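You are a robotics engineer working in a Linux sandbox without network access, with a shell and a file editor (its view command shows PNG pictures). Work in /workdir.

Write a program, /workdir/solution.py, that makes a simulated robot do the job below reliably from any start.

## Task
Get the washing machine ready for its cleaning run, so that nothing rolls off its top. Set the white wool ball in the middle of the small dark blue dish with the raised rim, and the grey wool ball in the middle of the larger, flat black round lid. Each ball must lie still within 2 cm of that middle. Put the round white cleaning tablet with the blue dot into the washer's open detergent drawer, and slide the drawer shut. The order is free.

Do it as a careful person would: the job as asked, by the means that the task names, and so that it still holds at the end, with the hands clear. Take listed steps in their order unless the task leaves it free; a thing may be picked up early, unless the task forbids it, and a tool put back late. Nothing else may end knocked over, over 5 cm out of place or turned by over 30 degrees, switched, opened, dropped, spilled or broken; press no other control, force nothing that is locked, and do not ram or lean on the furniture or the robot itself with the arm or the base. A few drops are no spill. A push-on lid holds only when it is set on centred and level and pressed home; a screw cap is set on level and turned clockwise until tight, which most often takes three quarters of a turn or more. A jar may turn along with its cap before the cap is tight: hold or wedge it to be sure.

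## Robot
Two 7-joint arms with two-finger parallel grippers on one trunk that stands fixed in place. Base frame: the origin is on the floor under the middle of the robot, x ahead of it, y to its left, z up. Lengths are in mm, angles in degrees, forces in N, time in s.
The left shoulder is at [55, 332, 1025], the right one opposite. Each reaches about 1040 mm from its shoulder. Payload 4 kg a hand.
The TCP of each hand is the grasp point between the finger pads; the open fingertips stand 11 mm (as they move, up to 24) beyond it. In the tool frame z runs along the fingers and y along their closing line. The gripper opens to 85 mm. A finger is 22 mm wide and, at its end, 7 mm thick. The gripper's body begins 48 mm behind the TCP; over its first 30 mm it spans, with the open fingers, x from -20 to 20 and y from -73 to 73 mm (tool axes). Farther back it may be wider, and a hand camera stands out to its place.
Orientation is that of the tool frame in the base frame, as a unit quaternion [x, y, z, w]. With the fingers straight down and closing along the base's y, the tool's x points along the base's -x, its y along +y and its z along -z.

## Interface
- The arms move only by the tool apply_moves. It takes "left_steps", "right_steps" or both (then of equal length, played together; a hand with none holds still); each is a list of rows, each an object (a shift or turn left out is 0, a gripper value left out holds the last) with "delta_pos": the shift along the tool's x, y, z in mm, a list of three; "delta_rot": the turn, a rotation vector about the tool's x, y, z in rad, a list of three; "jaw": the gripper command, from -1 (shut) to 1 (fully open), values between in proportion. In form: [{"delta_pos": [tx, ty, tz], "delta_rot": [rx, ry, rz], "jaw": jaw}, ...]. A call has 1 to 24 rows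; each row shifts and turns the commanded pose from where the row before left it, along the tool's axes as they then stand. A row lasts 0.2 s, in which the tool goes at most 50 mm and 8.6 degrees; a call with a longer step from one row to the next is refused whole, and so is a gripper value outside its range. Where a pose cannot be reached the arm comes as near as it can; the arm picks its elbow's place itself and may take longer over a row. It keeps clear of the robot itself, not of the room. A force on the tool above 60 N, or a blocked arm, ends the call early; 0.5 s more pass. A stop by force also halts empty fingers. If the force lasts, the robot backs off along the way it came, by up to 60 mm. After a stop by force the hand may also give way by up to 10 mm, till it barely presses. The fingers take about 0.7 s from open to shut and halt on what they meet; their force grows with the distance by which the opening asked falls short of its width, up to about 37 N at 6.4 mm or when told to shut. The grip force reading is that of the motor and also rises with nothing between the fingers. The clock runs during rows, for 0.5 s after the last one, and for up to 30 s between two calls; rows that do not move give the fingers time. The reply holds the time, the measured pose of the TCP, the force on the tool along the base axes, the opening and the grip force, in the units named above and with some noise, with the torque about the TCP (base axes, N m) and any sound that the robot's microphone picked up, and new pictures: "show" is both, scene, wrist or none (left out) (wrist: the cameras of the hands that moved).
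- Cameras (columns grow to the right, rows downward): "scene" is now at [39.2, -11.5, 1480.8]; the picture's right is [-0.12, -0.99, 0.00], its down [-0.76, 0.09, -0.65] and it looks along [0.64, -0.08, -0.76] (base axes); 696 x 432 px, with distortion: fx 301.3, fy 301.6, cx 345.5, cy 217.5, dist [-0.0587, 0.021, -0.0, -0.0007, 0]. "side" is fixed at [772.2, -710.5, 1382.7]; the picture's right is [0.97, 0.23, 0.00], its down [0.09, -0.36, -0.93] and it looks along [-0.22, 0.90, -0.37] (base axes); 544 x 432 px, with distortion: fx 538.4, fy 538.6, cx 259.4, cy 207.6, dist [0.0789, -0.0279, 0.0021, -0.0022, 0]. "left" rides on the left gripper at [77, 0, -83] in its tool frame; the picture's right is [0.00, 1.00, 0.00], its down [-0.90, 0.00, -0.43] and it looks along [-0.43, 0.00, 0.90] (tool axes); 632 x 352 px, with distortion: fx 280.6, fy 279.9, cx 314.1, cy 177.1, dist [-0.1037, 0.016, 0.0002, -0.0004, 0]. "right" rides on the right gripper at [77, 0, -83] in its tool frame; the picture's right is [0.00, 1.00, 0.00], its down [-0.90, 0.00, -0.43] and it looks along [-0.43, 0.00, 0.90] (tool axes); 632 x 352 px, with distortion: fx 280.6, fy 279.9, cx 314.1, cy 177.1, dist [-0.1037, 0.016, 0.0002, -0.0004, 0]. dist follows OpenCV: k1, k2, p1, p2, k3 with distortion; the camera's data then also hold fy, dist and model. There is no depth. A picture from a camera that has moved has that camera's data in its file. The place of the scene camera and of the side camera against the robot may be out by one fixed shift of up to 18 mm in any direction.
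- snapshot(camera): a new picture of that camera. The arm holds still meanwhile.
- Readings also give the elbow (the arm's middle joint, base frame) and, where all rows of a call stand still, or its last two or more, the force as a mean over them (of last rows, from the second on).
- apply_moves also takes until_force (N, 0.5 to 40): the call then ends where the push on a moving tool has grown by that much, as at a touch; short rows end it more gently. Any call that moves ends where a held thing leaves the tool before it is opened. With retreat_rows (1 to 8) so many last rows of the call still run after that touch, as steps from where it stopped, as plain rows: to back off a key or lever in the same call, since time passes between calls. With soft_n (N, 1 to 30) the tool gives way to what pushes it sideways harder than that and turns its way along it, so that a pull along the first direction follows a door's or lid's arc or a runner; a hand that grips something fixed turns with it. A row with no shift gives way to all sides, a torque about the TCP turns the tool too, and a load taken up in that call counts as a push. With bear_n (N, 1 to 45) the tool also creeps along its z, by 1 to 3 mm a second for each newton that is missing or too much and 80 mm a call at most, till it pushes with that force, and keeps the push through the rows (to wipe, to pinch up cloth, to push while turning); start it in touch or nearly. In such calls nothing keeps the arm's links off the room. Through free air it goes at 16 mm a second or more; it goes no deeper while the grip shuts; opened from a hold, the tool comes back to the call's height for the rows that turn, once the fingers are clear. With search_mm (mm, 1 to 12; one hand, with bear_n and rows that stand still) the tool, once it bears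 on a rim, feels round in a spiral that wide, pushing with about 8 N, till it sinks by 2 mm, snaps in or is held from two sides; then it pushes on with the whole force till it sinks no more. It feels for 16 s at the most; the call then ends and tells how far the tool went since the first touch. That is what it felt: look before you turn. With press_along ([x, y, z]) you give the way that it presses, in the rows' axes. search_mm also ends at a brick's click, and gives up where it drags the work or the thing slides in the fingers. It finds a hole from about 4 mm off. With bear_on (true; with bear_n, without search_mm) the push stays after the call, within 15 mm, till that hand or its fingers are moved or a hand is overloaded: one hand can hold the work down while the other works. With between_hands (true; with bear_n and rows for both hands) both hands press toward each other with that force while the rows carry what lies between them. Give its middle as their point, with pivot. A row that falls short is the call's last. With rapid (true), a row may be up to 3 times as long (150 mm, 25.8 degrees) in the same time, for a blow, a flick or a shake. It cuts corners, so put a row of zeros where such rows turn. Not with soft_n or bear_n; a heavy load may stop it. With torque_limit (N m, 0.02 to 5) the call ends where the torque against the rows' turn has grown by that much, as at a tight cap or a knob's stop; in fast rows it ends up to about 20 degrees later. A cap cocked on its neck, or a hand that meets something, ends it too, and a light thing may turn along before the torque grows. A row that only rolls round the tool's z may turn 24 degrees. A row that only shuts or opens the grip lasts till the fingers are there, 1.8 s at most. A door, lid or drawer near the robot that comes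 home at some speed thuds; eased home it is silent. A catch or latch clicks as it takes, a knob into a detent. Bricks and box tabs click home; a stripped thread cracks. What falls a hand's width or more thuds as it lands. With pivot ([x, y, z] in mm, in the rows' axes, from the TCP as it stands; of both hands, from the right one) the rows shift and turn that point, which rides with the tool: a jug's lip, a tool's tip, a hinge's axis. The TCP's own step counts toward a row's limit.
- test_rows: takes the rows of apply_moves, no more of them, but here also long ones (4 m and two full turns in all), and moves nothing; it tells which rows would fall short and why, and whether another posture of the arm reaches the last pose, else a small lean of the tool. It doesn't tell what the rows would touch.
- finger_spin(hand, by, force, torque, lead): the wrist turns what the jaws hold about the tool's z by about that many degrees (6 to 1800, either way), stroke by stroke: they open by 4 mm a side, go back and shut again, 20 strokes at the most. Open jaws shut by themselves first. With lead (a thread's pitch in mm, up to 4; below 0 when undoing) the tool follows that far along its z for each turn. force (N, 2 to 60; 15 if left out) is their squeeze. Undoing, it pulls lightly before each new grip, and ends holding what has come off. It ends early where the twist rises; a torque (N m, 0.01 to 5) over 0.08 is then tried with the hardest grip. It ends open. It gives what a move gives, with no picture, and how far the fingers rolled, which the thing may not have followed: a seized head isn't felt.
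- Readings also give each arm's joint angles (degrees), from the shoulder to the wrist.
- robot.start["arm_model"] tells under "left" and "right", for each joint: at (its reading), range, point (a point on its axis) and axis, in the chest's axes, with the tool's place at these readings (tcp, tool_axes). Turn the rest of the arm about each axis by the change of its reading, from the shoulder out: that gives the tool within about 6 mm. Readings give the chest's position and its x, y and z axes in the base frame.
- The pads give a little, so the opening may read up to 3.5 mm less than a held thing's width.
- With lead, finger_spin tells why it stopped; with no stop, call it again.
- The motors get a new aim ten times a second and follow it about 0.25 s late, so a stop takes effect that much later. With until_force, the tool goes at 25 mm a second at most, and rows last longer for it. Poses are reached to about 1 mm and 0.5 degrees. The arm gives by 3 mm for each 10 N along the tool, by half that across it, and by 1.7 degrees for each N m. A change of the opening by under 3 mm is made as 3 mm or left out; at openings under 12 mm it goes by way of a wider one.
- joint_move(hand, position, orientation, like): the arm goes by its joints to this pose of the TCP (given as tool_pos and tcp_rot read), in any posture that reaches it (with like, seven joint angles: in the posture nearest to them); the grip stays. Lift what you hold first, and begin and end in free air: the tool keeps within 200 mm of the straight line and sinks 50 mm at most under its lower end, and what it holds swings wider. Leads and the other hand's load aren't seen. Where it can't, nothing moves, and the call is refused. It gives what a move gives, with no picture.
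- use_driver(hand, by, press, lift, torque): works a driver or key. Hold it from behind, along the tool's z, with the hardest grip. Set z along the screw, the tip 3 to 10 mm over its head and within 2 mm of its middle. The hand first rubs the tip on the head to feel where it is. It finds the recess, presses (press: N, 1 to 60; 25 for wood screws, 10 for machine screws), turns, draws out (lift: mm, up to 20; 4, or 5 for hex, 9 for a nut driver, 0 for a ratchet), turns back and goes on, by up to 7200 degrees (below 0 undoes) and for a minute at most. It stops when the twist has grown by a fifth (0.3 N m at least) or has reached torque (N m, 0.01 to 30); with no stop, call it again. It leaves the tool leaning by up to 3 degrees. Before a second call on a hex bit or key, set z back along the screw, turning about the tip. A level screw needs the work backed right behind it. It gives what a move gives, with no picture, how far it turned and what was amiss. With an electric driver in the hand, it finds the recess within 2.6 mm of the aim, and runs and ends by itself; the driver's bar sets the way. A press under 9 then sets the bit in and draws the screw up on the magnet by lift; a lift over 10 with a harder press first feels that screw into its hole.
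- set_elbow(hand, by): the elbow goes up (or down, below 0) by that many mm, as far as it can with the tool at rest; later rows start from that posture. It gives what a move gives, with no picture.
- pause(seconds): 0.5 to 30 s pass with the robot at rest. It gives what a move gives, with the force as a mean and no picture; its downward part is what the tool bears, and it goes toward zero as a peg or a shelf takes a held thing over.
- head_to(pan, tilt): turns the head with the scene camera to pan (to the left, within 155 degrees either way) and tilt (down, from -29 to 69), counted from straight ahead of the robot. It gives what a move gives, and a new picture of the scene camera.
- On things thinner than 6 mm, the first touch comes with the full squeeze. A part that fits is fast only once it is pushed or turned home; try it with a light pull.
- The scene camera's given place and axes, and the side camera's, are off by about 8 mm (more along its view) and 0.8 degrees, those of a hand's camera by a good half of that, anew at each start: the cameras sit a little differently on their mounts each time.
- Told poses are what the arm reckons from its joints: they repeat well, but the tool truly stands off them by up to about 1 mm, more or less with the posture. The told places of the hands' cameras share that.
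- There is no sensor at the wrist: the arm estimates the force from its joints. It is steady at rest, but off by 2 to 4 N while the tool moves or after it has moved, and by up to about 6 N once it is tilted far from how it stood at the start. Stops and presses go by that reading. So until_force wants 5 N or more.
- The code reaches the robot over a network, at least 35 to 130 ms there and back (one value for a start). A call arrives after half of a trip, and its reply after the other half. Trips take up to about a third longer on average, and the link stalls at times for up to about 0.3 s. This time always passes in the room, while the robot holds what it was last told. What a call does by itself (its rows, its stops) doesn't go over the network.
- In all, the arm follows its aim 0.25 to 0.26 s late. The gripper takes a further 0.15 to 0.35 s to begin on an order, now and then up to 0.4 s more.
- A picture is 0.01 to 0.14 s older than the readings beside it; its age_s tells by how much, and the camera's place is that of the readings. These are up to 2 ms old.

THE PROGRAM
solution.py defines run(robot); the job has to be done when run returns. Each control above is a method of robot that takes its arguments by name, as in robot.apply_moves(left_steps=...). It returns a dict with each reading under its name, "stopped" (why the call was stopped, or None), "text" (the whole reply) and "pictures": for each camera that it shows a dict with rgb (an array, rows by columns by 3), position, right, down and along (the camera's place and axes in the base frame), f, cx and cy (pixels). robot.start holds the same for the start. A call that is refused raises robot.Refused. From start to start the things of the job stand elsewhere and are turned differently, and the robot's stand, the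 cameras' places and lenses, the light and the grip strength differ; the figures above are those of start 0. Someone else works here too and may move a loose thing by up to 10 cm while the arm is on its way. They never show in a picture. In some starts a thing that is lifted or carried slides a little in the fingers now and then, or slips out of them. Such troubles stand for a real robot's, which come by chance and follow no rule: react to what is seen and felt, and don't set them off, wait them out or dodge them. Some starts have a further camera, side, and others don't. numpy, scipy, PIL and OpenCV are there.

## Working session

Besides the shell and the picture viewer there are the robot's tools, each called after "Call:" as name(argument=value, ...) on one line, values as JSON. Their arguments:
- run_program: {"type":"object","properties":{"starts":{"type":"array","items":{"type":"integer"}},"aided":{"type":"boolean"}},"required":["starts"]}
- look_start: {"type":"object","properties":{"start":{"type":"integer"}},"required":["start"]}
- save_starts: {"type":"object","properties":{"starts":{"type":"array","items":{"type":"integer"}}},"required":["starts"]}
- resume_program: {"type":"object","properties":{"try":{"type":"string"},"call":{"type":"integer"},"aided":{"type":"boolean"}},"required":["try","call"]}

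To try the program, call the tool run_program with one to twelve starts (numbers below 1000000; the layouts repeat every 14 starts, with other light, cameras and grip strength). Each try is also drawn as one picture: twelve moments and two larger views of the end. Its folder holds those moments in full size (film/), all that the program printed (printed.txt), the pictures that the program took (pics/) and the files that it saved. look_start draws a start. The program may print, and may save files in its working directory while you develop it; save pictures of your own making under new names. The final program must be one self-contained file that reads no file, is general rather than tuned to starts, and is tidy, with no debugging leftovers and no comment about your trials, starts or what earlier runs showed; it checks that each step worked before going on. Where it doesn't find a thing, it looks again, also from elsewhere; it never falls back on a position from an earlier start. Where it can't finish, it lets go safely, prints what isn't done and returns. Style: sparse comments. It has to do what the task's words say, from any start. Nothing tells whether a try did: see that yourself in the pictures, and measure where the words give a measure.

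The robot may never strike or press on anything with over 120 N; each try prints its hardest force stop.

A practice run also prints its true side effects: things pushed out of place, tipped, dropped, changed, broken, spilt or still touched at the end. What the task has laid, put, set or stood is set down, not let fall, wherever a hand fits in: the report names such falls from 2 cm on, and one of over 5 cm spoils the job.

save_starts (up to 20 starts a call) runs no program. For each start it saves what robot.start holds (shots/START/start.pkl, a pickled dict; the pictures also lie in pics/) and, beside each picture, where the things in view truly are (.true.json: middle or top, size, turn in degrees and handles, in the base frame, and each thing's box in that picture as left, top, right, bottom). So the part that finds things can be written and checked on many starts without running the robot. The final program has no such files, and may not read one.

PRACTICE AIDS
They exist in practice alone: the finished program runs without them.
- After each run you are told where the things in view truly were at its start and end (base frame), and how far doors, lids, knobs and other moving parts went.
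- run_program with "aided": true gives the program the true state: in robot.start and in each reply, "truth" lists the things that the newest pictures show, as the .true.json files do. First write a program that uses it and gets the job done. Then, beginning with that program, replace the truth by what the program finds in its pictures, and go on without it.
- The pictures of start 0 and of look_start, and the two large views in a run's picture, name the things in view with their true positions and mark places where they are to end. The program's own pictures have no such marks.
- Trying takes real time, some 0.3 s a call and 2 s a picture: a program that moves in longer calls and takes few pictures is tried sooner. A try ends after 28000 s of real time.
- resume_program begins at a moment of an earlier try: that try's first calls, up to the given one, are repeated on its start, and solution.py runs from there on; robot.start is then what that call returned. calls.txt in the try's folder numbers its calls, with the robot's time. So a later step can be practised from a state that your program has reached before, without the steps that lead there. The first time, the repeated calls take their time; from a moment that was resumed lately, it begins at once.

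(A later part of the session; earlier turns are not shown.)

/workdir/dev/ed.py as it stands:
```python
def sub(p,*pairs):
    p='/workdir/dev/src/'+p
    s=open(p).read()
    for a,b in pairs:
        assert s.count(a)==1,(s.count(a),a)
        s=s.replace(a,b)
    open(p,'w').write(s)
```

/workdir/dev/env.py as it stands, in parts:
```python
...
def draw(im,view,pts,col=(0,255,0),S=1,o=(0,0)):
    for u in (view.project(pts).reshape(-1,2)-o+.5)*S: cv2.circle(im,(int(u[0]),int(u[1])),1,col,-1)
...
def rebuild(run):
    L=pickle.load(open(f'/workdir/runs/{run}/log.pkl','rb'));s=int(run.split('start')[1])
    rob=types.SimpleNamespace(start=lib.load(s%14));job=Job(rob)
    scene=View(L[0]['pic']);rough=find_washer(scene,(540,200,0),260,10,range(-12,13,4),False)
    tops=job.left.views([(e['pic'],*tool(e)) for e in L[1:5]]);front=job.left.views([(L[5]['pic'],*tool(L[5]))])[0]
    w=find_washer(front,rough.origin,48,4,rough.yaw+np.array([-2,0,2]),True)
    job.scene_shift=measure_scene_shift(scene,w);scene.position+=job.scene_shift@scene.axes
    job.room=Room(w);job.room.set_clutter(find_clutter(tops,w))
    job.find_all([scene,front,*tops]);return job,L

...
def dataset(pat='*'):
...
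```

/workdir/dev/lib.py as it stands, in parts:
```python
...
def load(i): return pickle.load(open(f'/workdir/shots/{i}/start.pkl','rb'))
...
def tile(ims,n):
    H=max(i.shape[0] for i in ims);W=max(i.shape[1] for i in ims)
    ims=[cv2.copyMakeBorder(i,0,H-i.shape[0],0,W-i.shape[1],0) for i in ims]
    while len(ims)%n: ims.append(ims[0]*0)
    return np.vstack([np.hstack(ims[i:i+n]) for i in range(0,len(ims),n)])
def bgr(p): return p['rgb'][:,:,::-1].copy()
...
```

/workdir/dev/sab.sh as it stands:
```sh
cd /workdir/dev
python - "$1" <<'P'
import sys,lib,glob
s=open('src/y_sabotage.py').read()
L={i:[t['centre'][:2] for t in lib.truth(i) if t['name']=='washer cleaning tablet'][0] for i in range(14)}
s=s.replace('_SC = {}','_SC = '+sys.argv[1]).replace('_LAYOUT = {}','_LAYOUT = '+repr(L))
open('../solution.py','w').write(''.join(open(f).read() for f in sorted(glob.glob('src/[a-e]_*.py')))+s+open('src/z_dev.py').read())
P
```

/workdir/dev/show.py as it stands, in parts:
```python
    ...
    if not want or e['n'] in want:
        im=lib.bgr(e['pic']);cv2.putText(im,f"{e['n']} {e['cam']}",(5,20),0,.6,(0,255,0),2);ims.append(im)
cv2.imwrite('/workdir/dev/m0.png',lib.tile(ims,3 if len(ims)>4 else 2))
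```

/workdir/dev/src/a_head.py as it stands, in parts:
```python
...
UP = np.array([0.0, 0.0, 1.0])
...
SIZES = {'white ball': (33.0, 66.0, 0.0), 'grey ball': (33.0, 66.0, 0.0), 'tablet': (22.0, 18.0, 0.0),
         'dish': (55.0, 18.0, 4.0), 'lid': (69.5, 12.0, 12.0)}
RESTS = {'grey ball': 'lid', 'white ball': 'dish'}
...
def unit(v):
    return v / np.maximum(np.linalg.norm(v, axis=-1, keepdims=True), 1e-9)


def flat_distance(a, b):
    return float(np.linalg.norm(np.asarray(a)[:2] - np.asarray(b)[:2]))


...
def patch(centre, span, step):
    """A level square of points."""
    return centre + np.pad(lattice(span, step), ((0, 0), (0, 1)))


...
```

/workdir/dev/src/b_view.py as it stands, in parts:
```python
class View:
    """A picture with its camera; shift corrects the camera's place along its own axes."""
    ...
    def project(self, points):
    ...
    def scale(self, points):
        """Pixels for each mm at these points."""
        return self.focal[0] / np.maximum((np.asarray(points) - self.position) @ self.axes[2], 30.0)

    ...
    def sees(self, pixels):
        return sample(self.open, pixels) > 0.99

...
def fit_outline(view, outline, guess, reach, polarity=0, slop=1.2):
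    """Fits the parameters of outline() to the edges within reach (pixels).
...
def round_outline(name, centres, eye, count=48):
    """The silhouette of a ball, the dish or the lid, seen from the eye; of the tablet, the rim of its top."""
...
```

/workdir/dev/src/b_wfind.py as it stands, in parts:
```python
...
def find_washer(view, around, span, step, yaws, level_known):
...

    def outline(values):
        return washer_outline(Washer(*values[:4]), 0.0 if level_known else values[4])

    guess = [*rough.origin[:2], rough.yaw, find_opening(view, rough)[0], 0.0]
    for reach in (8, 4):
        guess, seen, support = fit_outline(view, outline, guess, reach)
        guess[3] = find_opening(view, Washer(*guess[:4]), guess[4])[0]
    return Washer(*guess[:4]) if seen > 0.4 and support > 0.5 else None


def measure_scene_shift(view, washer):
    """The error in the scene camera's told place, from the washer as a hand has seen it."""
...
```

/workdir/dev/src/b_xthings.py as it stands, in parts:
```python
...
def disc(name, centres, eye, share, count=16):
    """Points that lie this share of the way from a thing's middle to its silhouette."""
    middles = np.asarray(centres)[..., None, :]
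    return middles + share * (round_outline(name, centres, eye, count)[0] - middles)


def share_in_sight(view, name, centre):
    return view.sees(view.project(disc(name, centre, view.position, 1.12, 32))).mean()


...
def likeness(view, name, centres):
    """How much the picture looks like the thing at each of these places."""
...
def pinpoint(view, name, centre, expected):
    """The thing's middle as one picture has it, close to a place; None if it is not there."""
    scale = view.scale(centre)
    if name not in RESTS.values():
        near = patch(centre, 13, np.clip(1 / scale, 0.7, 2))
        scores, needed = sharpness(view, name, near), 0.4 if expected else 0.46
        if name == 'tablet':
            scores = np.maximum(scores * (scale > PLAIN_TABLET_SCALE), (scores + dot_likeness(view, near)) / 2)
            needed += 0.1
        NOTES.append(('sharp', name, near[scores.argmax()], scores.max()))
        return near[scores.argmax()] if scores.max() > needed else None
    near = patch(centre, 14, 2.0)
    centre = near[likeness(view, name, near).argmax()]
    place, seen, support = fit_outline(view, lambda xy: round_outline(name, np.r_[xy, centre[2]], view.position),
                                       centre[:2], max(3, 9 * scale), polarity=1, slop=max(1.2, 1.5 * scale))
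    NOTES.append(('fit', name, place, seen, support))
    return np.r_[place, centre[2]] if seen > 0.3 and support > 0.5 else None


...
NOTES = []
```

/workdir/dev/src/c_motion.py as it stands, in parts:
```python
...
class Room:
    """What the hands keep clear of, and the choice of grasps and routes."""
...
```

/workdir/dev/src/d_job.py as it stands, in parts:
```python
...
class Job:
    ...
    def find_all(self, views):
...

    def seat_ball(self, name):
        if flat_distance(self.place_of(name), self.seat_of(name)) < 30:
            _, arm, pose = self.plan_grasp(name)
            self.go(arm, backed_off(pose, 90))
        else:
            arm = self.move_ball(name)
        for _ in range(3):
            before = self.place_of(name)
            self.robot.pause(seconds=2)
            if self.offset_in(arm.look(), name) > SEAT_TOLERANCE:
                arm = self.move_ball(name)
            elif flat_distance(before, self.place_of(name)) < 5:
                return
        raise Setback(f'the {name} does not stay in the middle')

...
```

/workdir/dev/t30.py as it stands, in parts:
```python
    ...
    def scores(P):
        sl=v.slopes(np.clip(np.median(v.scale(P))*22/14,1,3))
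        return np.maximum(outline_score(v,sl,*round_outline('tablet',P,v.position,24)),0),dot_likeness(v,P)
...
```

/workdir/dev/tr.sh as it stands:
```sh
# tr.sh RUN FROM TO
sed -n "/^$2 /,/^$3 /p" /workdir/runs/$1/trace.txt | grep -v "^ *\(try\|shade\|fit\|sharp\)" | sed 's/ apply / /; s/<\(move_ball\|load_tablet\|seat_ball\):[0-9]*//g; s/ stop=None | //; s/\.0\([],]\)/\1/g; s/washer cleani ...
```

```bash
cd /workdir/dev; cat > t33.py <<'P'
from env import *
import copy
rows=[];ims=[]
for d,v,w in dataset('0[01][089125]*'):
    for b,n in RESTS.items():
        if n not in d['vis'] or d['held'] or flat_distance(d['all'][b],d['all'][n])>15: continue
        if d['cam']!='scene' and not str(d['tag'][0]).startswith('seat_ball'): continue
        c=d['all'][n]
        if v.sees(v.project(disc(n,c,v.position,1.0))).mean()<.5: continue
        out=[]
        for hide in (0,1):
            u=copy.copy(v);u.open=v.open.copy()
            if hide: u.hide(disc(b,d['all'][b],v.position,1.05))
            NOTES.clear();p=pinpoint(u,n,c+[3,3,0],True);f=NOTES[-1]
            out+=[f[3],f[4],flat_distance(f[2],c),likeness(u,n,patch(c,8,2)).max()]
        rows.append((d['run'],d['n'],d['cam'],n,*np.round(out,2).tolist()))
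        if out[1]<.62:
            im=lib.bgr(d['pic']);draw(im,v,round_outline(n,np.r_[f[2],c[2]],v.position)[0]);ims.append(im)
for r in sorted(rows,key=lambda r:r[5])[:14]: print(r)
for cam in(0,1):
    print(np.percentile([r[4:] for r in rows if (r[2]=='scene')==cam],[0,10,50,100],axis=0).round(2))
cv2.imwrite('m0.png',tile(ims[:4],2))
P
python t33.py
```

```text
('010_start7', 99, 'right', 'dish', 1.0, 0.5, 2.03, 0.97, 1.0, 0.52, 3.91, 0.97)
('012_start0', 172, 'scene', 'lid', 1.0, 0.54, 1.66, 0.51, 0.77, 0.68, 1.66, 0.57)
('010_start11', 93, 'right', 'dish', 1.0, 0.62, 2.96, 0.73, 0.73, 0.71, 2.97, 0.81)
('011_start13', 89, 'left', 'lid', 0.5, 0.67, 2.64, 0.65, 0.42, 0.75, 2.65, 0.65)
('010_start5', 75, 'left', 'lid', 1.0, 0.69, 1.82, 0.91, 1.0, 0.69, 1.82, 0.91)
('010_start7', 77, 'left', 'lid', 1.0, 0.73, 1.32, 0.89, 1.0, 0.73, 1.32, 0.89)
('011_start17', 70, 'left', 'lid', 1.0, 0.73, 1.52, 0.91, 1.0, 0.73, 1.52, 0.91)
('015_start3', 111, 'left', 'lid', 1.0, 0.73, 1.4, 0.88, 1.0, 0.73, 1.4, 0.88)
('009_start7', 100, 'left', 'lid', 1.0, 0.75, 1.33, 0.89, 1.0, 0.75, 1.33, 0.89)
('011_start12', 99, 'scene', 'lid', 1.0, 0.77, 5.09, 0.78, 0.79, 0.89, 5.04, 0.82)
('012_start9', 97, 'scene', 'lid', 1.0, 0.77, 2.35, 0.82, 0.79, 0.92, 2.34, 0.84)
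('009_start2', 133, 'scene', 'dish', 1.0, 0.79, 3.05, 0.73, 0.71, 1.0, 3.01, 0.8)
('009_start7', 108, 'scene', 'lid', 1.0, 0.79, 0.49, 0.79, 0.79, 0.95, 0.62, 0.85)
('010_start7', 107, 'scene', 'dish', 1.0, 0.79, 3.81, 0.68, 0.69, 1.0, 3.75, 0.79)
[[0.5  0.5  0.14 0.65 0.42 0.52 0.14 0.65]
 [1.   0.73 0.43 0.89 1.   0.73 0.43 0.89]
 [1.   1.   1.32 0.92 1.   1.   1.32 0.92]
 [1.   1.   2.96 0.99 1.   1.   3.91 0.99]]
[[1.   0.54 0.48 0.51 0.67 0.68 0.49 0.57]
 [1.   0.79 0.69 0.72 0.69 0.95 0.7  0.8 ]
 [1.   0.83 2.57 0.77 0.77 1.   2.56 0.83]
 [1.   0.92 9.11 0.83 0.79 1.   8.94 0.86]]
```

View /workdir/dev/m0.png

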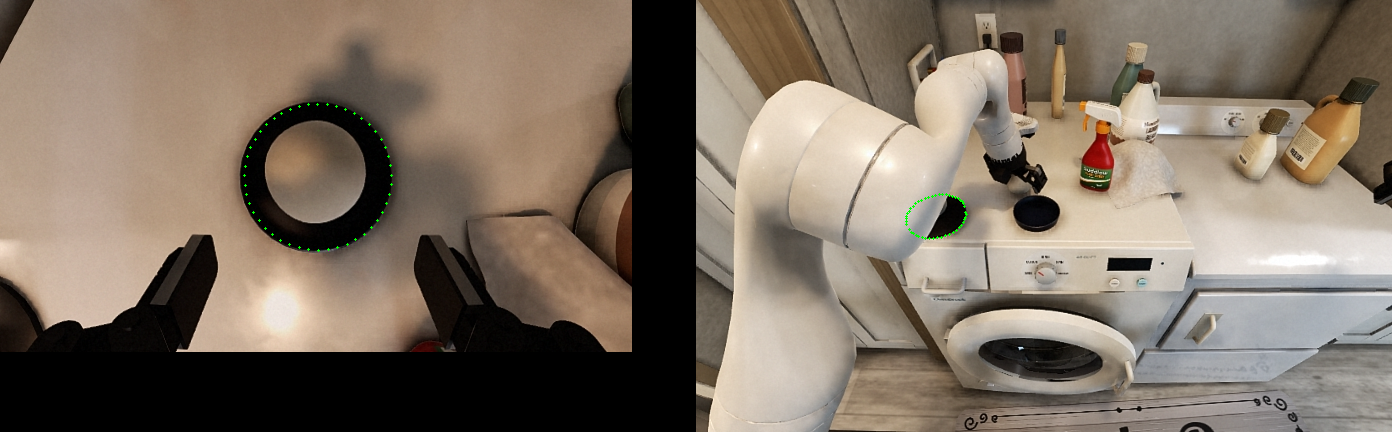

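```bash
cd /workdir/dev; cat > t34.py <<'P'
from env import *
rows=[]
for d,v,w in dataset('0[01][089125]*'):
    if d['cam']=='scene': continue
    for n in RESTS.values():
        if n not in d['vis']: continue
        c=d['all'][n];s=v.scale(c)
        if s<1 or v.sees(v.project(disc(n,c,v.position,1.1))).mean()<.6: continue
        def out(p):
            m=np.r_[p[:2],c[2]];P,T=round_outline(n,m,v.position);return P+p[2]*unit((P-m)*[1,1,0]),T
        p,seen,sup=fit_outline(v,out,[c[0]+2,c[1]+2,0],max(3,9*s),polarity=1,slop=max(1.2,1.5*s))
        q,_,sup2=fit_outline(v,lambda x:out([*x,0]),c[:2]+2,max(3,9*s),polarity=1,slop=max(1.2,1.5*s))
        rows.append((n,d['run'],d['cam'],p[2],seen,sup,sup2,flat_distance(p,c),flat_distance(q,c)))
for n in RESTS.values():
    print(n,'grow seen sup sup_fixed err err_fixed');print(np.percentile([r[3:] for r in rows if r[0]==n],[0,5,25,50,75,95,100],axis=0).round(2))
P
python t34.py
```

```text
lid grow seen sup sup_fixed err err_fixed
[[-1.05  0.54  0.54  0.62  0.05  0.13]
 [-0.11  0.58  0.76  0.69  0.26  0.31]
 [ 0.32  0.67  1.    0.94  0.63  0.74]
 [ 0.61  0.73  1.    1.    0.94  1.35]
 [ 0.74  1.    1.    1.    1.57  1.68]
 [ 0.95  1.    1.    1.    3.57  3.55]
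 [ 2.69  1.    1.    1.    5.23  5.15]]
dish grow seen sup sup_fixed err err_fixed
[[-1.19  0.44  0.61  0.5   0.02  0.15]
 [-0.02  0.62  0.69  0.61  0.2   0.42]
 [ 0.56  0.65  0.91  0.83  0.58  0.85]
 [ 0.73  0.75  1.    0.97  0.89  1.42]
 [ 0.91  1.    1.    1.    1.88  2.16]
 [ 1.83  1.    1.    1.    3.49  3.65]
 [ 4.25  1.    1.    1.    5.43  4.77]]
```

```bash
cd /workdir/dev; python - <<'P'
from ed import sub
sub('a_head.py',("'dish': (55.0, 18.0, 4.0), 'lid': (69.5, 12.0, 12.0)","'dish': (55.5, 18.0, 4.0), 'lid': (70.0, 12.0, 12.0)"))
sub('b_xthings.py',
('''    near = patch(centre, 14, 2.0)
    centre = near[likeness(view, name, near).argmax()]
    place, seen, support = fit_outline(view, lambda xy: round_outline(name, np.r_[xy, centre[2]], view.position),
                                       centre[:2], max(3, 9 * scale), polarity=1, slop=max(1.2, 1.5 * scale))
    NOTES.append(('fit', name, place, seen, support))
    return np.r_[place, centre[2]] if seen > 0.3 and support > 0.5 else None
''','''
    def outline(values):
        points, tangents = round_outline(name, np.r_[values[:2], centre[2]], view.position)
        return points + values[2] * np.cross(tangents, UP), tangents

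    near = patch(centre, 14, 2.0)
    guess = np.r_[near[likeness(view, name, near).argmax(), :2], 0.0]
    (x, y, growth), seen, support = fit_outline(view, outline, guess, max(3, 9 * scale), 1, max(1.2, 1.5 * scale))
    NOTES.append(('fit', name, (x, y, growth), seen, support))
    return np.array([x, y, centre[2]]) if seen > 0.3 and support > 0.5 and abs(growth) < 5 else None
'''))
P
cat > t35.py <<'P'
from env import *
import itertools
job=Job(types.SimpleNamespace(start=lib.load(0)))
for f in sorted(glob.glob('set/*.pkl')):
    run=f[4:-4];D=list(dataset(run));out=[]
    key=lambda x:run[:3]=='003' or any(k in str(x[0]['tag']) for k in('survey','search'))
    for k,g in itertools.groupby(D,key):
        g=list(g)
        if not k or len(g)<5: continue
        job.room=Room(g[0][2]);A=g[-1][0]['all'];job.done={'tablet'} if A['tablet'][2]<960 else set();job.find_all([x[1] for x in g[:7]])
        out.append([round(flat_distance(job.room.things[n],A[n])) if n in job.room.things else None for n in SIZES])
    print(run,out,flush=True)
P
(python t26.py '0[01][089125]*' > /tmp/t26.txt 2>&1 &) ; time python t35.py; sleep 30; grep -v "white ball\|grey ball" /tmp/t26.txt | cut -c1-220
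```

```text
003_start14 [[6, 4, 0, 3, 2]]
003_start15 [[3, 4, 1, 1, 2]]
003_start16 [[3, 3, 2, 2, 2]]
003_start17 [[1, 3, 0, 1, 2]]
003_start18 [[3, 3, 1, 0, 4]]
003_start19 [[6, 2, 0, 2, 3]]
003_start20 [[7, 7, 2, 4, 4]]
003_start21 [[5, 4, 3, 2, 5]]
003_start22 [[5, 5, 2, 5, 3]]
003_start23 [[5, 4, 2, 3, 4]]
003_start24 [[3, 5, 2, 2, 3]]
003_start25 [[4, 2, 2, 6, 5]]
008_start0 [[1, 2, 5, 2, 1]]
009_start1 [[2, 3, 5, 1, 1]]
009_start11 [[5, 3, 3, 4, 2], [2, 1, None, 4, 2]]
009_start2 [[1, 1, 4, 1, 1], [3, 2, None, 1, 0]]
009_start3 [[2, 3, 1, 2, 3], [1, None, None, 2, 3]]
009_start4 [[4, 4, 5, 2, 2]]
009_start7 [[3, 3, 2, 2, 3], [4, 4, 2, 3, 2], [2, 3, None, 3, 1]]
010_start11 [[2, 3, 1, 4, 2]]
010_start5 [[1, 2, 5, 3, 1]]
010_start6 [[4, 3, 6, 2, 1]]
010_start7 [[3, 4, 2, 2, 2]]
010_start9 [[2, 1, 6, 2, 0]]
011_start10 [[1, 3, 4, 1, 3]]
011_start12 [[1, 2, 5, 0, 1]]
011_start13 [[2, 2, 2, 1, 2]]
011_start16 [[2, 5, 5, 2, 2]]
011_start17 [[0, 3, 1, 1, 2]]
011_start8 [[2, 4, 6, 1, 2], [2, 4, 2, 1, 2], [2, 1, 1, 2, 2]]
012_start0 [[2, 3, 5, 1, 1], [2, 1, 1, 1, 1], [0, 3, None, 1, 1], [2, None, None, 1, 0]]
012_start12 [[1, 2, 5, 0, 1]]
012_start9 [[3, 1, 6, 2, 0], [4, 1, 0, 1, 1], [1, 1, None, 1, 1]]
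015_start12 [[1, 2, 9, 0, 1], [1, 2, 3, 0, 1], [2, 2, 2, 1, 1], [0, 2, 2, 0, 1]]
015_start2 [[1, 2, 4, 1, 1], [2, 9, 1, 1, 0], [2, 1, None, 1, 1]]
015_start3 [[3, 5, 2, 2, 4], [3, 4, None, 1, 3], [2, 1, None, 2, 2], [1, 2, None, 1, 3]]
015_start6 [[4, 4, 6, 2, 1], [3, 3, 1, 2, 0]]
009_start11 26 right dish gone wrong 148 inview 0.44 [('try', 0.46), ('fit', 0.65), ('shade', 1.940000057220459)]
009_start11 58 left dish same wrong 8 inview 0.44 [('try', 0.81), ('fit', 1.0), ('shade', 1.4700000286102295)]
009_start11 58 left dish moved wrong 8 inview 0.44 [('try', 0.59), ('fit', 1.0), ('shade', 1.4600000381469727)]
010_start7 22 right tablet moved wrong 32 inview 1.00 [('try', 3.98), ('sharp', 0.8), ('shade', 1.0199999809265137)]
010_start9 20 right dish same none 0 inview 0.44 [('try', 0.83), ('fit', 0.86)]
010_start9 20 right dish moved none 0 inview 0.44 [('try', 0.6), ('fit', 0.86)]
011_start10 22 right tablet same wrong 33 inview 1.00 [('try', 2.82), ('sharp', 0.83), ('shade', 1.1399999856948853)]
011_start10 22 right tablet moved wrong 33 inview 1.00 [('try', 2.82), ('sharp', 0.81), ('shade', 1.1399999856948853)]
015_start12 131 left tablet same none 0 inview 0.44 [('try', 0.82), ('sharp', 0.44)]
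015_start12 131 left tablet moved none 0 inview 0.44 [('try', 0.58), ('sharp', 0.43)]
('dish', False, 'gone') {'ok': 0, 'none': 28, 'wrong': 1} [0. 0.]
('dish', False, 'moved') {'ok': 100, 'none': 1, 'wrong': 1} [1.1 7.9]
('dish', False, 'same') {'ok': 133, 'none': 1, 'wrong': 1} [1.  7.9]
('lid', False, 'gone') {'ok': 0, 'none': 12, 'wrong': 0} [0. 0.]
('lid', False, 'moved') {'ok': 82, 'none': 0, 'wrong': 0} [1.3 7.1]
('lid', False, 'same') {'ok': 100, 'none': 0, 'wrong': 0} [1.3 7. ]
('tablet', False, 'gone') {'ok': 0, 'none': 12, 'wrong': 0} [0. 0.]
('tablet', False, 'moved') {'ok': 54, 'none': 1, 'wrong': 2} [1.2 3.2]
('tablet', False, 'same') {'ok': 70, 'none': 1, 'wrong': 1} [1.  4.1]
real	3m8.265s
user	3m3.565s
sys	0m7.640s
```

```bash
cd /workdir/dev; python - <<'P'
from ed import sub
sub('b_xthings.py',
('''        return near[scores.argmax()] if scores.max() > needed else None

    def outline(values):''','''        return near[scores.argmax()] if scores.max() > needed else None
    size_is_free = share_in_sight(view, name, centre) > 0.75

    def outline(values):'''),
("points + values[2] * np.cross","points + size_is_free * values[2] * np.cross"))
P
sh sab.sh "{12:[('tablet','lid',(0,-70))],1:[('tablet','lid',(0,-66))],4:[('tablet','dish',(0,-58)),('grey ball',0.6)],9:[('tablet','lid',(10,-76))]}"; python t26.py '0[01][089125]*' | grep -v "white ball\|grey ball" | cut -c1-220
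```

```text
009_start4 86 right dish gone wrong 230 inview 0.50 [('try', 0.49), ('fit', 0.82), ('shade', 1.8200000524520874)]
010_start7 22 right tablet moved wrong 32 inview 1.00 [('try', 3.98), ('sharp', 0.8), ('shade', 1.0199999809265137)]
011_start10 22 right tablet same wrong 33 inview 1.00 [('try', 2.82), ('sharp', 0.83), ('shade', 1.1399999856948853)]
011_start10 22 right tablet moved wrong 33 inview 1.00 [('try', 2.82), ('sharp', 0.81), ('shade', 1.1399999856948853)]
015_start12 131 left tablet same none 0 inview 0.44 [('try', 0.82), ('sharp', 0.44)]
015_start12 131 left tablet moved none 0 inview 0.44 [('try', 0.58), ('sharp', 0.43)]
('dish', False, 'gone') {'ok': 0, 'none': 28, 'wrong': 1} [0. 0.]
('dish', False, 'moved') {'ok': 102, 'none': 0, 'wrong': 0} [1.2 7.4]
('dish', False, 'same') {'ok': 135, 'none': 0, 'wrong': 0} [1.1 7.4]
('lid', False, 'gone') {'ok': 0, 'none': 12, 'wrong': 0} [0. 0.]
('lid', False, 'moved') {'ok': 82, 'none': 0, 'wrong': 0} [1.3 6.2]
('lid', False, 'same') {'ok': 100, 'none': 0, 'wrong': 0} [1.3 6.2]
('tablet', False, 'gone') {'ok': 0, 'none': 12, 'wrong': 0} [0. 0.]
('tablet', False, 'moved') {'ok': 54, 'none': 1, 'wrong': 2} [1.2 3.2]
('tablet', False, 'same') {'ok': 70, 'none': 1, 'wrong': 1} [1.  4.1]
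```

Call:
run_program(starts=[12,1,4,9], aided=true)

```text
start 12: the program ran to its end; ended at 467 s after 303 calls; force stops 0; side effects: none; picture: runs/016_start12/film.png
truly, at the start (base frame, mm): dryer ball middle [789.0, -34.0, 1003.0], turned -174.0 degrees; soap coaster middle [539.0, -66.0, 979.0], turned 133.0 degrees; dryer ball middle [808.0, 113.0, 1003.0], turned -51.0 degrees; black lid middle [597.0, 216.0, 976.0], turned -109.0 degrees; washer cleaning tablet middle [508.0, -215.0, 979.0], turned -25.0 degrees; detergent drawer top [470.0, 177.0, 868.0], turned 0.0 degrees; detergent drawer middle [395.0, 177.0, 894.0], slid to 125.0 (shut 0.0, open 170.0); wash program dial middle [441.0, -57.0, 911.0], turned to 50.0 degrees (shut 0.0, open 200.0); stain spray trigger middle [701.0, -150.0, 1150.0], turned to -0.0 degrees (shut 0.0, open 20.0); washer power button middle [439.0, -217.0, 881.0], slid to -0.0 (shut 0.0, open 4.0); stain spray middle [690.0, -180.0, 1083.0], turned -110.0 degrees; washer start button middle [439.0, -282.0, 881.0], slid to -0.0 (shut 0.0, open 4.0)
truly, at the end (base frame, mm): dryer ball middle [540.0, -65.0, 1007.0], turned 174.0 degrees; soap coaster middle [539.0, -66.0, 979.0], turned 133.0 degrees; dryer ball middle [594.0, 217.0, 1015.0], turned -47.0 degrees; black lid middle [597.0, 217.0, 976.0], turned -109.0 degrees; washer cleaning tablet middle [603.0, 64.0, 992.0], turned 80.0 degrees; detergent drawer top [470.0, 177.0, 868.0], turned 0.0 degrees; detergent drawer middle [395.0, 177.0, 894.0], slid to 125.0 (shut 0.0, open 170.0); washer start button middle [439.0, -282.0, 881.0], slid to -0.0 (shut 0.0, open 4.0)
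truly, parts that move: detergent drawer slides from 0 (shut) to 170 (open) mm: 125 at the start, 125 to 125 on the way, 125 at the end; wash program dial turns from 0 (shut) to 200 (open) degrees: 50 at the start, 50 to 50 on the way, 50 at the end; stain spray trigger turns from 0 (shut) to 20 (open) degrees: -0 at the start, -0 to -0 on the way, -0 at the end; washer power button slides from 0 (shut) to 4 (open) mm: -0 at the start, -0 to -0 on the way, -0 at the end; washer start button slides from 0 (shut) to 4 (open) mm: -0 at the start, -0 to -0 on the way, -0 at the end; washer hot valve turns from 0 (shut) to 90 (open) degrees: 90 at the start, 90 to 90 on the way, 90 at the end; washer cold valve turns from 0 (shut) to 90 (open) degrees: 90 at the start, 90 to 90 on the way, 90 at the end; lower linen cupboard right door turns from 0 (shut) to 88 (open) degrees: 0 at the start, 0 to 0 on the way, 0 at the end
Setback: TEST drop over lid (0, -70)
Setback: the tablet is not where it was
Setback: the tablet is not where it was
Setback: the tablet is not where it was
Setback: the tablet is not where it was
Setback: the tablet is not where it was
Setback: the tablet is not where it was
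Setback: the tablet is not where it was
Setback: the tablet is not where it was
Not done: tablet in the drawer; drawer shut

start 1: the program ran to its end; ended at 479 s after 299 calls; force stops 0; side effects: none; picture: runs/016_start1/film.png
truly, at the start (base frame, mm): dryer ball middle [907.0, -40.0, 1003.0], turned 89.0 degrees; soap coaster middle [589.0, -39.0, 979.0], turned -56.0 degrees; dryer ball middle [851.0, 219.0, 1003.0], turned -80.0 degrees; black lid middle [663.0, 185.0, 976.0], turned 74.0 degrees; washer cleaning tablet middle [586.0, -332.0, 979.0], turned -83.0 degrees; detergent drawer top [520.0, 177.0, 868.0], turned 0.0 degrees; detergent drawer middle [445.0, 177.0, 894.0], slid to 125.0 (shut 0.0, open 170.0); wash program dial middle [491.0, -57.0, 911.0], turned to 50.0 degrees (shut 0.0, open 200.0); washer power button middle [489.0, -217.0, 881.0], slid to -0.0 (shut 0.0, open 4.0); stain spray trigger middle [751.0, -150.0, 1150.0], turned to -0.0 degrees (shut 0.0, open 20.0); washer start button middle [489.0, -282.0, 881.0], slid to -0.0 (shut 0.0, open 4.0); stain spray middle [740.0, -180.0, 1083.0], turned -110.0 degrees
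truly, at the end (base frame, mm): dryer ball middle [589.0, -41.0, 1007.0], turned 82.0 degrees; soap coaster middle [589.0, -38.0, 979.0], turned -56.0 degrees; dryer ball middle [662.0, 185.0, 1015.0], turned -91.0 degrees; black lid middle [663.0, 186.0, 976.0], turned 75.0 degrees; washer cleaning tablet middle [709.0, 101.0, 992.0], turned -172.0 degrees; detergent drawer top [520.0, 177.0, 868.0], turned 0.0 degrees; detergent drawer middle [445.0, 177.0, 894.0], slid to 125.0 (shut 0.0, open 170.0); washer start button middle [489.0, -282.0, 881.0], slid to -0.0 (shut 0.0, open 4.0)
truly, parts that move: detergent drawer slides from 0 (shut) to 170 (open) mm: 125 at the start, 125 to 125 on the way, 125 at the end; wash program dial turns from 0 (shut) to 200 (open) degrees: 50 at the start, 50 to 50 on the way, 50 at the end; washer power button slides from 0 (shut) to 4 (open) mm: -0 at the start, -0 to -0 on the way, -0 at the end; stain spray trigger turns from 0 (shut) to 20 (open) degrees: -0 at the start, -0 to -0 on the way, -0 at the end; washer start button slides from 0 (shut) to 4 (open) mm: -0 at the start, -0 to -0 on the way, -0 at the end; washer hot valve turns from 0 (shut) to 90 (open) degrees: 90 at the start, 90 to 90 on the way, 90 at the end; washer cold valve turns from 0 (shut) to 90 (open) degrees: 90 at the start, 90 to 90 on the way, 90 at the end; lower linen cupboard right door turns from 0 (shut) to 88 (open) degrees: 0 at the start, 0 to 0 on the way, 0 at the end
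Setback: TEST drop over lid (0, -66)
Setback: the tablet is not in sight
Setback: the tablet is not where it was
Setback: the tablet is not where it was
Setback: the tablet is not where it was
Setback: the tablet is not where it was
Setback: the tablet is not where it was
Setback: the tablet is not where it was
Setback: the tablet is not where it was
Not done: tablet in the drawer; drawer shut

start 4: the program ran to its end; ended at 318 s after 186 calls; force stops 0; side effects: none; picture: runs/016_start4/film.png
truly, at the start (base frame, mm): dryer ball middle [892.0, -153.0, 1003.0], turned 80.0 degrees; soap coaster middle [520.0, -77.0, 979.0], turned -169.0 degrees; dryer ball middle [813.0, 120.0, 1003.0], turned -78.0 degrees; black lid middle [557.0, 217.0, 976.0], turned -75.0 degrees; washer cleaning tablet middle [543.0, -344.0, 979.0], turned -150.0 degrees; detergent drawer top [470.0, 177.0, 868.0], turned 0.0 degrees; detergent drawer middle [395.0, 177.0, 894.0], slid to 125.0 (shut 0.0, open 170.0); wash program dial middle [441.0, -57.0, 911.0], turned to 50.0 degrees (shut 0.0, open 200.0); washer start button middle [439.0, -282.0, 881.0], slid to -0.0 (shut 0.0, open 4.0)
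truly, at the end (base frame, mm): dryer ball middle [520.0, -76.0, 1007.0], turned 135.0 degrees; soap coaster middle [520.0, -77.0, 979.0], turned -169.0 degrees; dryer ball middle [555.0, 216.0, 1015.0], turned -70.0 degrees; black lid middle [555.0, 220.0, 976.0], turned -75.0 degrees; washer cleaning tablet middle [534.0, 177.0, 876.0], turned -124.0 degrees; detergent drawer middle [520.0, 177.0, 894.0], slid to 0.0 (shut 0.0, open 170.0); washer start button middle [439.0, -282.0, 881.0], slid to -0.0 (shut 0.0, open 4.0)
truly, parts that move: detergent drawer slides from 0 (shut) to 170 (open) mm: 125 at the start, -0 to 125 on the way, 0 at the end; wash program dial turns from 0 (shut) to 200 (open) degrees: 50 at the start, 50 to 50 on the way, 50 at the end; washer start button slides from 0 (shut) to 4 (open) mm: -0 at the start, -0 to -0 on the way, -0 at the end; stain spray trigger turns from 0 (shut) to 20 (open) degrees: -0 at the start, -0 to -0 on the way, -0 at the end; washer power button slides from 0 (shut) to 4 (open) mm: -0 at the start, -0 to -0 on the way, -0 at the end; washer hot valve turns from 0 (shut) to 90 (open) degrees: 90 at the start, 90 to 90 on the way, 90 at the end; washer cold valve turns from 0 (shut) to 90 (open) degrees: 90 at the start, 90 to 90 on the way, 90 at the end; washer door turns from 0 (shut) to 125 (open) degrees: 4.5 at the start, 4.5 to 4.5 on the way, 4.5 at the end
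Setback: TEST drop over dish (0, -58)
Setback: the tablet is not in sight
Setback: the left arm was stopped: TEST drop at [ 581.  201. 1034.]
The washer is ready.

start 9: the program ran to its end; ended at 475 s after 302 calls; force stops 0; side effects: none; picture: runs/016_start9/film.png
truly, at the start (base frame, mm): dryer ball middle [858.0, 135.0, 1003.0], turned 150.0 degrees; soap coaster middle [547.0, -28.0, 979.0], turned 173.0 degrees; dryer ball middle [783.0, 259.0, 1003.0], turned -135.0 degrees; black lid middle [578.0, 212.0, 976.0], turned 145.0 degrees; washer cleaning tablet middle [545.0, -212.0, 979.0], turned -109.0 degrees; detergent drawer top [470.0, 227.0, 868.0], turned 0.0 degrees; detergent drawer middle [395.0, 227.0, 894.0], slid to 125.0 (shut 0.0, open 170.0); wash program dial middle [441.0, -7.0, 911.0], turned to 50.0 degrees (shut 0.0, open 200.0); stain spray trigger middle [701.0, -100.0, 1150.0], turned to -0.0 degrees (shut 0.0, open 20.0); washer power button middle [439.0, -167.0, 881.0], slid to -0.0 (shut 0.0, open 4.0); stain spray middle [690.0, -130.0, 1083.0], turned -110.0 degrees; washer start button middle [439.0, -232.0, 881.0], slid to -0.0 (shut 0.0, open 4.0)
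truly, at the end (base frame, mm): dryer ball middle [547.0, -27.0, 1007.0], turned 127.0 degrees; soap coaster middle [547.0, -28.0, 979.0], turned 173.0 degrees; dryer ball middle [576.0, 214.0, 1015.0], turned -142.0 degrees; black lid middle [578.0, 213.0, 976.0], turned 145.0 degrees; washer cleaning tablet middle [600.0, 118.0, 991.0], turned -92.0 degrees; detergent drawer top [470.0, 227.0, 868.0], turned 0.0 degrees; detergent drawer middle [395.0, 227.0, 894.0], slid to 125.0 (shut 0.0, open 170.0)
truly, parts that move: detergent drawer slides from 0 (shut) to 170 (open) mm: 125 at the start, 125 to 125 on the way, 125 at the end; wash program dial turns from 0 (shut) to 200 (open) degrees: 50 at the start, 50 to 50 on the way, 50 at the end; stain spray trigger turns from 0 (shut) to 20 (open) degrees: -0 at the start, -0 to -0 on the way, -0 at the end; washer power button slides from 0 (shut) to 4 (open) mm: -0 at the start, -0 to -0 on the way, -0 at the end; washer start button slides from 0 (shut) to 4 (open) mm: -0 at the start, -0 to -0 on the way, -0 at the end; washer hot valve turns from 0 (shut) to 90 (open) degrees: 90 at the start, 90 to 90 on the way, 90 at the end; washer cold valve turns from 0 (shut) to 90 (open) degrees: 90 at the start, 90 to 90 on the way, 90 at the end; washer door turns from 0 (shut) to 125 (open) degrees: 4.5 at the start, 4.5 to 4.5 on the way, 4.5 at the end
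Setback: TEST drop over lid (10, -76)
Setback: the tablet is not where it was
Setback: the tablet is not where it was
Setback: the tablet is not where it was
Setback: the tablet is not where it was
Setback: the tablet is not where it was
Setback: the tablet is not where it was
Setback: the tablet is not where it was
Setback: the tablet is not where it was
Not done: tablet in the drawer; drawer shut
```

```bash
cd /workdir; for r in 009_start7 011_start8; do echo == $r; grep -n "TRUE washer\|left the tool\|grip:" runs/$r/trace.txt | sed 's/apply //; s/ stop=None | //; s/washer cleaning //' | cut -c1-170 | head -22; done; cd dev; cat > t29.py <<'P'
from env import *
ims=[]
for run,c in (('016_start12',[603,64,992.]),('016_start1',[709,101,992.]),('016_start9',[600,118,991.])):
  L=pickle.load(open(f'/workdir/runs/{run}/log.pkl','rb'));k=0;seen=set()
  for e in L:
    if e['n']>36 and k<12:
        v=View(e['pic']);u=v.project(c);s=v.scale(np.array(c));key=tuple(np.round(v.position/30))
        if 20<u[0]<v.grey.shape[1]-20 and 20<u[1]<v.grey.shape[0]-20 and key not in seen:
            seen.add(key);r=max(60*s,25);M=np.array([[100/r,0,100-u[0]*100/r],[0,100/r,100-u[1]*100/r]])
            im=cv2.warpAffine(lib.bgr(e['pic']),M,(200,200));cv2.putText(im,f"{e['n']} {e['cam']}",(3,14),0,.5,(0,255,0),1);ims.append(im);k+=1
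cv2.imwrite('m0.png',tile(ims,6))
P
python t29.py
```

```text
== 009_start7
6:    TRUE tablet [565.0, -62.0, 979.0]
83:25 set_opening:596<grip:599<take_tablet:900 t=47.8 r p=[566.3, -61.6, 996.2] F=[0.2, -0.3, 1.1] w=43.9 g=42.4
85:    TRUE tablet [566.0, -61.0, 1015.0]
86:27 load_tablet:912 t=51.8 r p=[536.4, 94.1, 1033.3] F=[0.0, -1.0, -0.5] w=32.3 g=0.0 stop=stopped in row 11 (right hand): the held thing left the tool; the commanded p
87:    TRUE tablet [548.0, 58.0, 979.0]
169:58 set_opening:596<grip:599<take_tablet:900 t=98.5 r p=[546.5, 57.0, 998.3] F=[0.2, -0.4, 2.7] w=44.5 g=43.1
171:    TRUE tablet [548.0, 58.0, 1015.0]
173:    TRUE tablet [519.0, 181.0, 1012.0]
175:    TRUE tablet [404.0, 178.0, 1013.0]
177:    TRUE tablet [405.0, 178.0, 933.0]
179:    TRUE tablet [404.0, 178.0, 883.0]
181:    TRUE tablet [404.0, 178.0, 879.0]
183:    TRUE tablet [404.0, 179.0, 876.0]
193:    TRUE tablet [490.0, 179.0, 876.0]
195:    TRUE tablet [514.0, 179.0, 876.0]
197:    TRUE tablet [529.0, 179.0, 876.0]
218:87 set_opening:596<grip:599<take_ball:995 t=155.8 l p=[796.2, 143.3, 995.6] F=[-0.9, -0.8, 1.3] w=39.1 g=24.3
== 011_start8
6:    TRUE tablet [596.0, -317.0, 979.0]
88:26 set_opening:629<grip:635<take_tablet:949 t=52.2 r p=[596.2, -317.0, 995.0] F=[-1.7, 0.5, -0.2] w=43.3 g=25.6
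89:27 settle:632<grip:636<take_tablet:949 t=53.1 r p=[596.2, -317.0, 995.0] F=[-1.7, 0.4, -0.2] w=43.3 g=25.1
91:    TRUE tablet [596.0, -317.0, 1015.0]
92:29 load_tablet:961 t=58.9 r p=[578.2, -2.6, 1032.2] F=[-1.7, 0.0, 0.1] w=32.3 g=0.0 stop=stopped in row 20 (right hand): the held thing left the tool; the commanded po
93:    TRUE tablet [580.0, -41.0, 979.0]
181:59 set_opening:629<grip:635<take_tablet:949 t=104.6 r p=[579.5, -42.1, 995.9] F=[-0.3, 2.0, 1.0] w=43.3 g=25.5
182:60 settle:632<grip:636<take_tablet:949 t=105.6 r p=[579.5, -42.1, 995.9] F=[-0.2, 2.0, 1.2] w=43.3 g=25.3
184:    TRUE tablet [580.0, -42.0, 1011.0]
185:62 load_tablet:961 t=108.7 r p=[576.0, 9.9, 1031.9] F=[-1.7, 0.1, 0.7] w=31.9 g=0.1 stop=stopped in row 7 (right hand): the held thing left the tool; the commanded po
186:    TRUE tablet [567.0, -11.0, 979.0]
300:93 set_opening:629<grip:635<take_tablet:949 t=153.1 r p=[566.4, -11.0, 996.5] F=[-1.5, 1.0, 1.6] w=44.8 g=25.9
301:94 settle:632<grip:636<take_tablet:949 t=154.1 r p=[566.4, -11.0, 996.5] F=[-1.5, 0.9, 1.7] w=44.8 g=25.8
303:    TRUE tablet [567.0, -11.0, 1015.0]
305:    TRUE tablet [571.0, 179.0, 1015.0]
307:    TRUE tablet [455.0, 177.0, 1015.0]
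309:    TRUE tablet [455.0, 177.0, 935.0]
311:    TRUE tablet [455.0, 177.0, 885.0]
313:    TRUE tablet [455.0, 177.0, 877.0]
324:    TRUE tablet [546.0, 178.0, 876.0]
326:    TRUE tablet [566.0, 178.0, 876.0]
328:    TRUE tablet [580.0, 178.0, 876.0]
```

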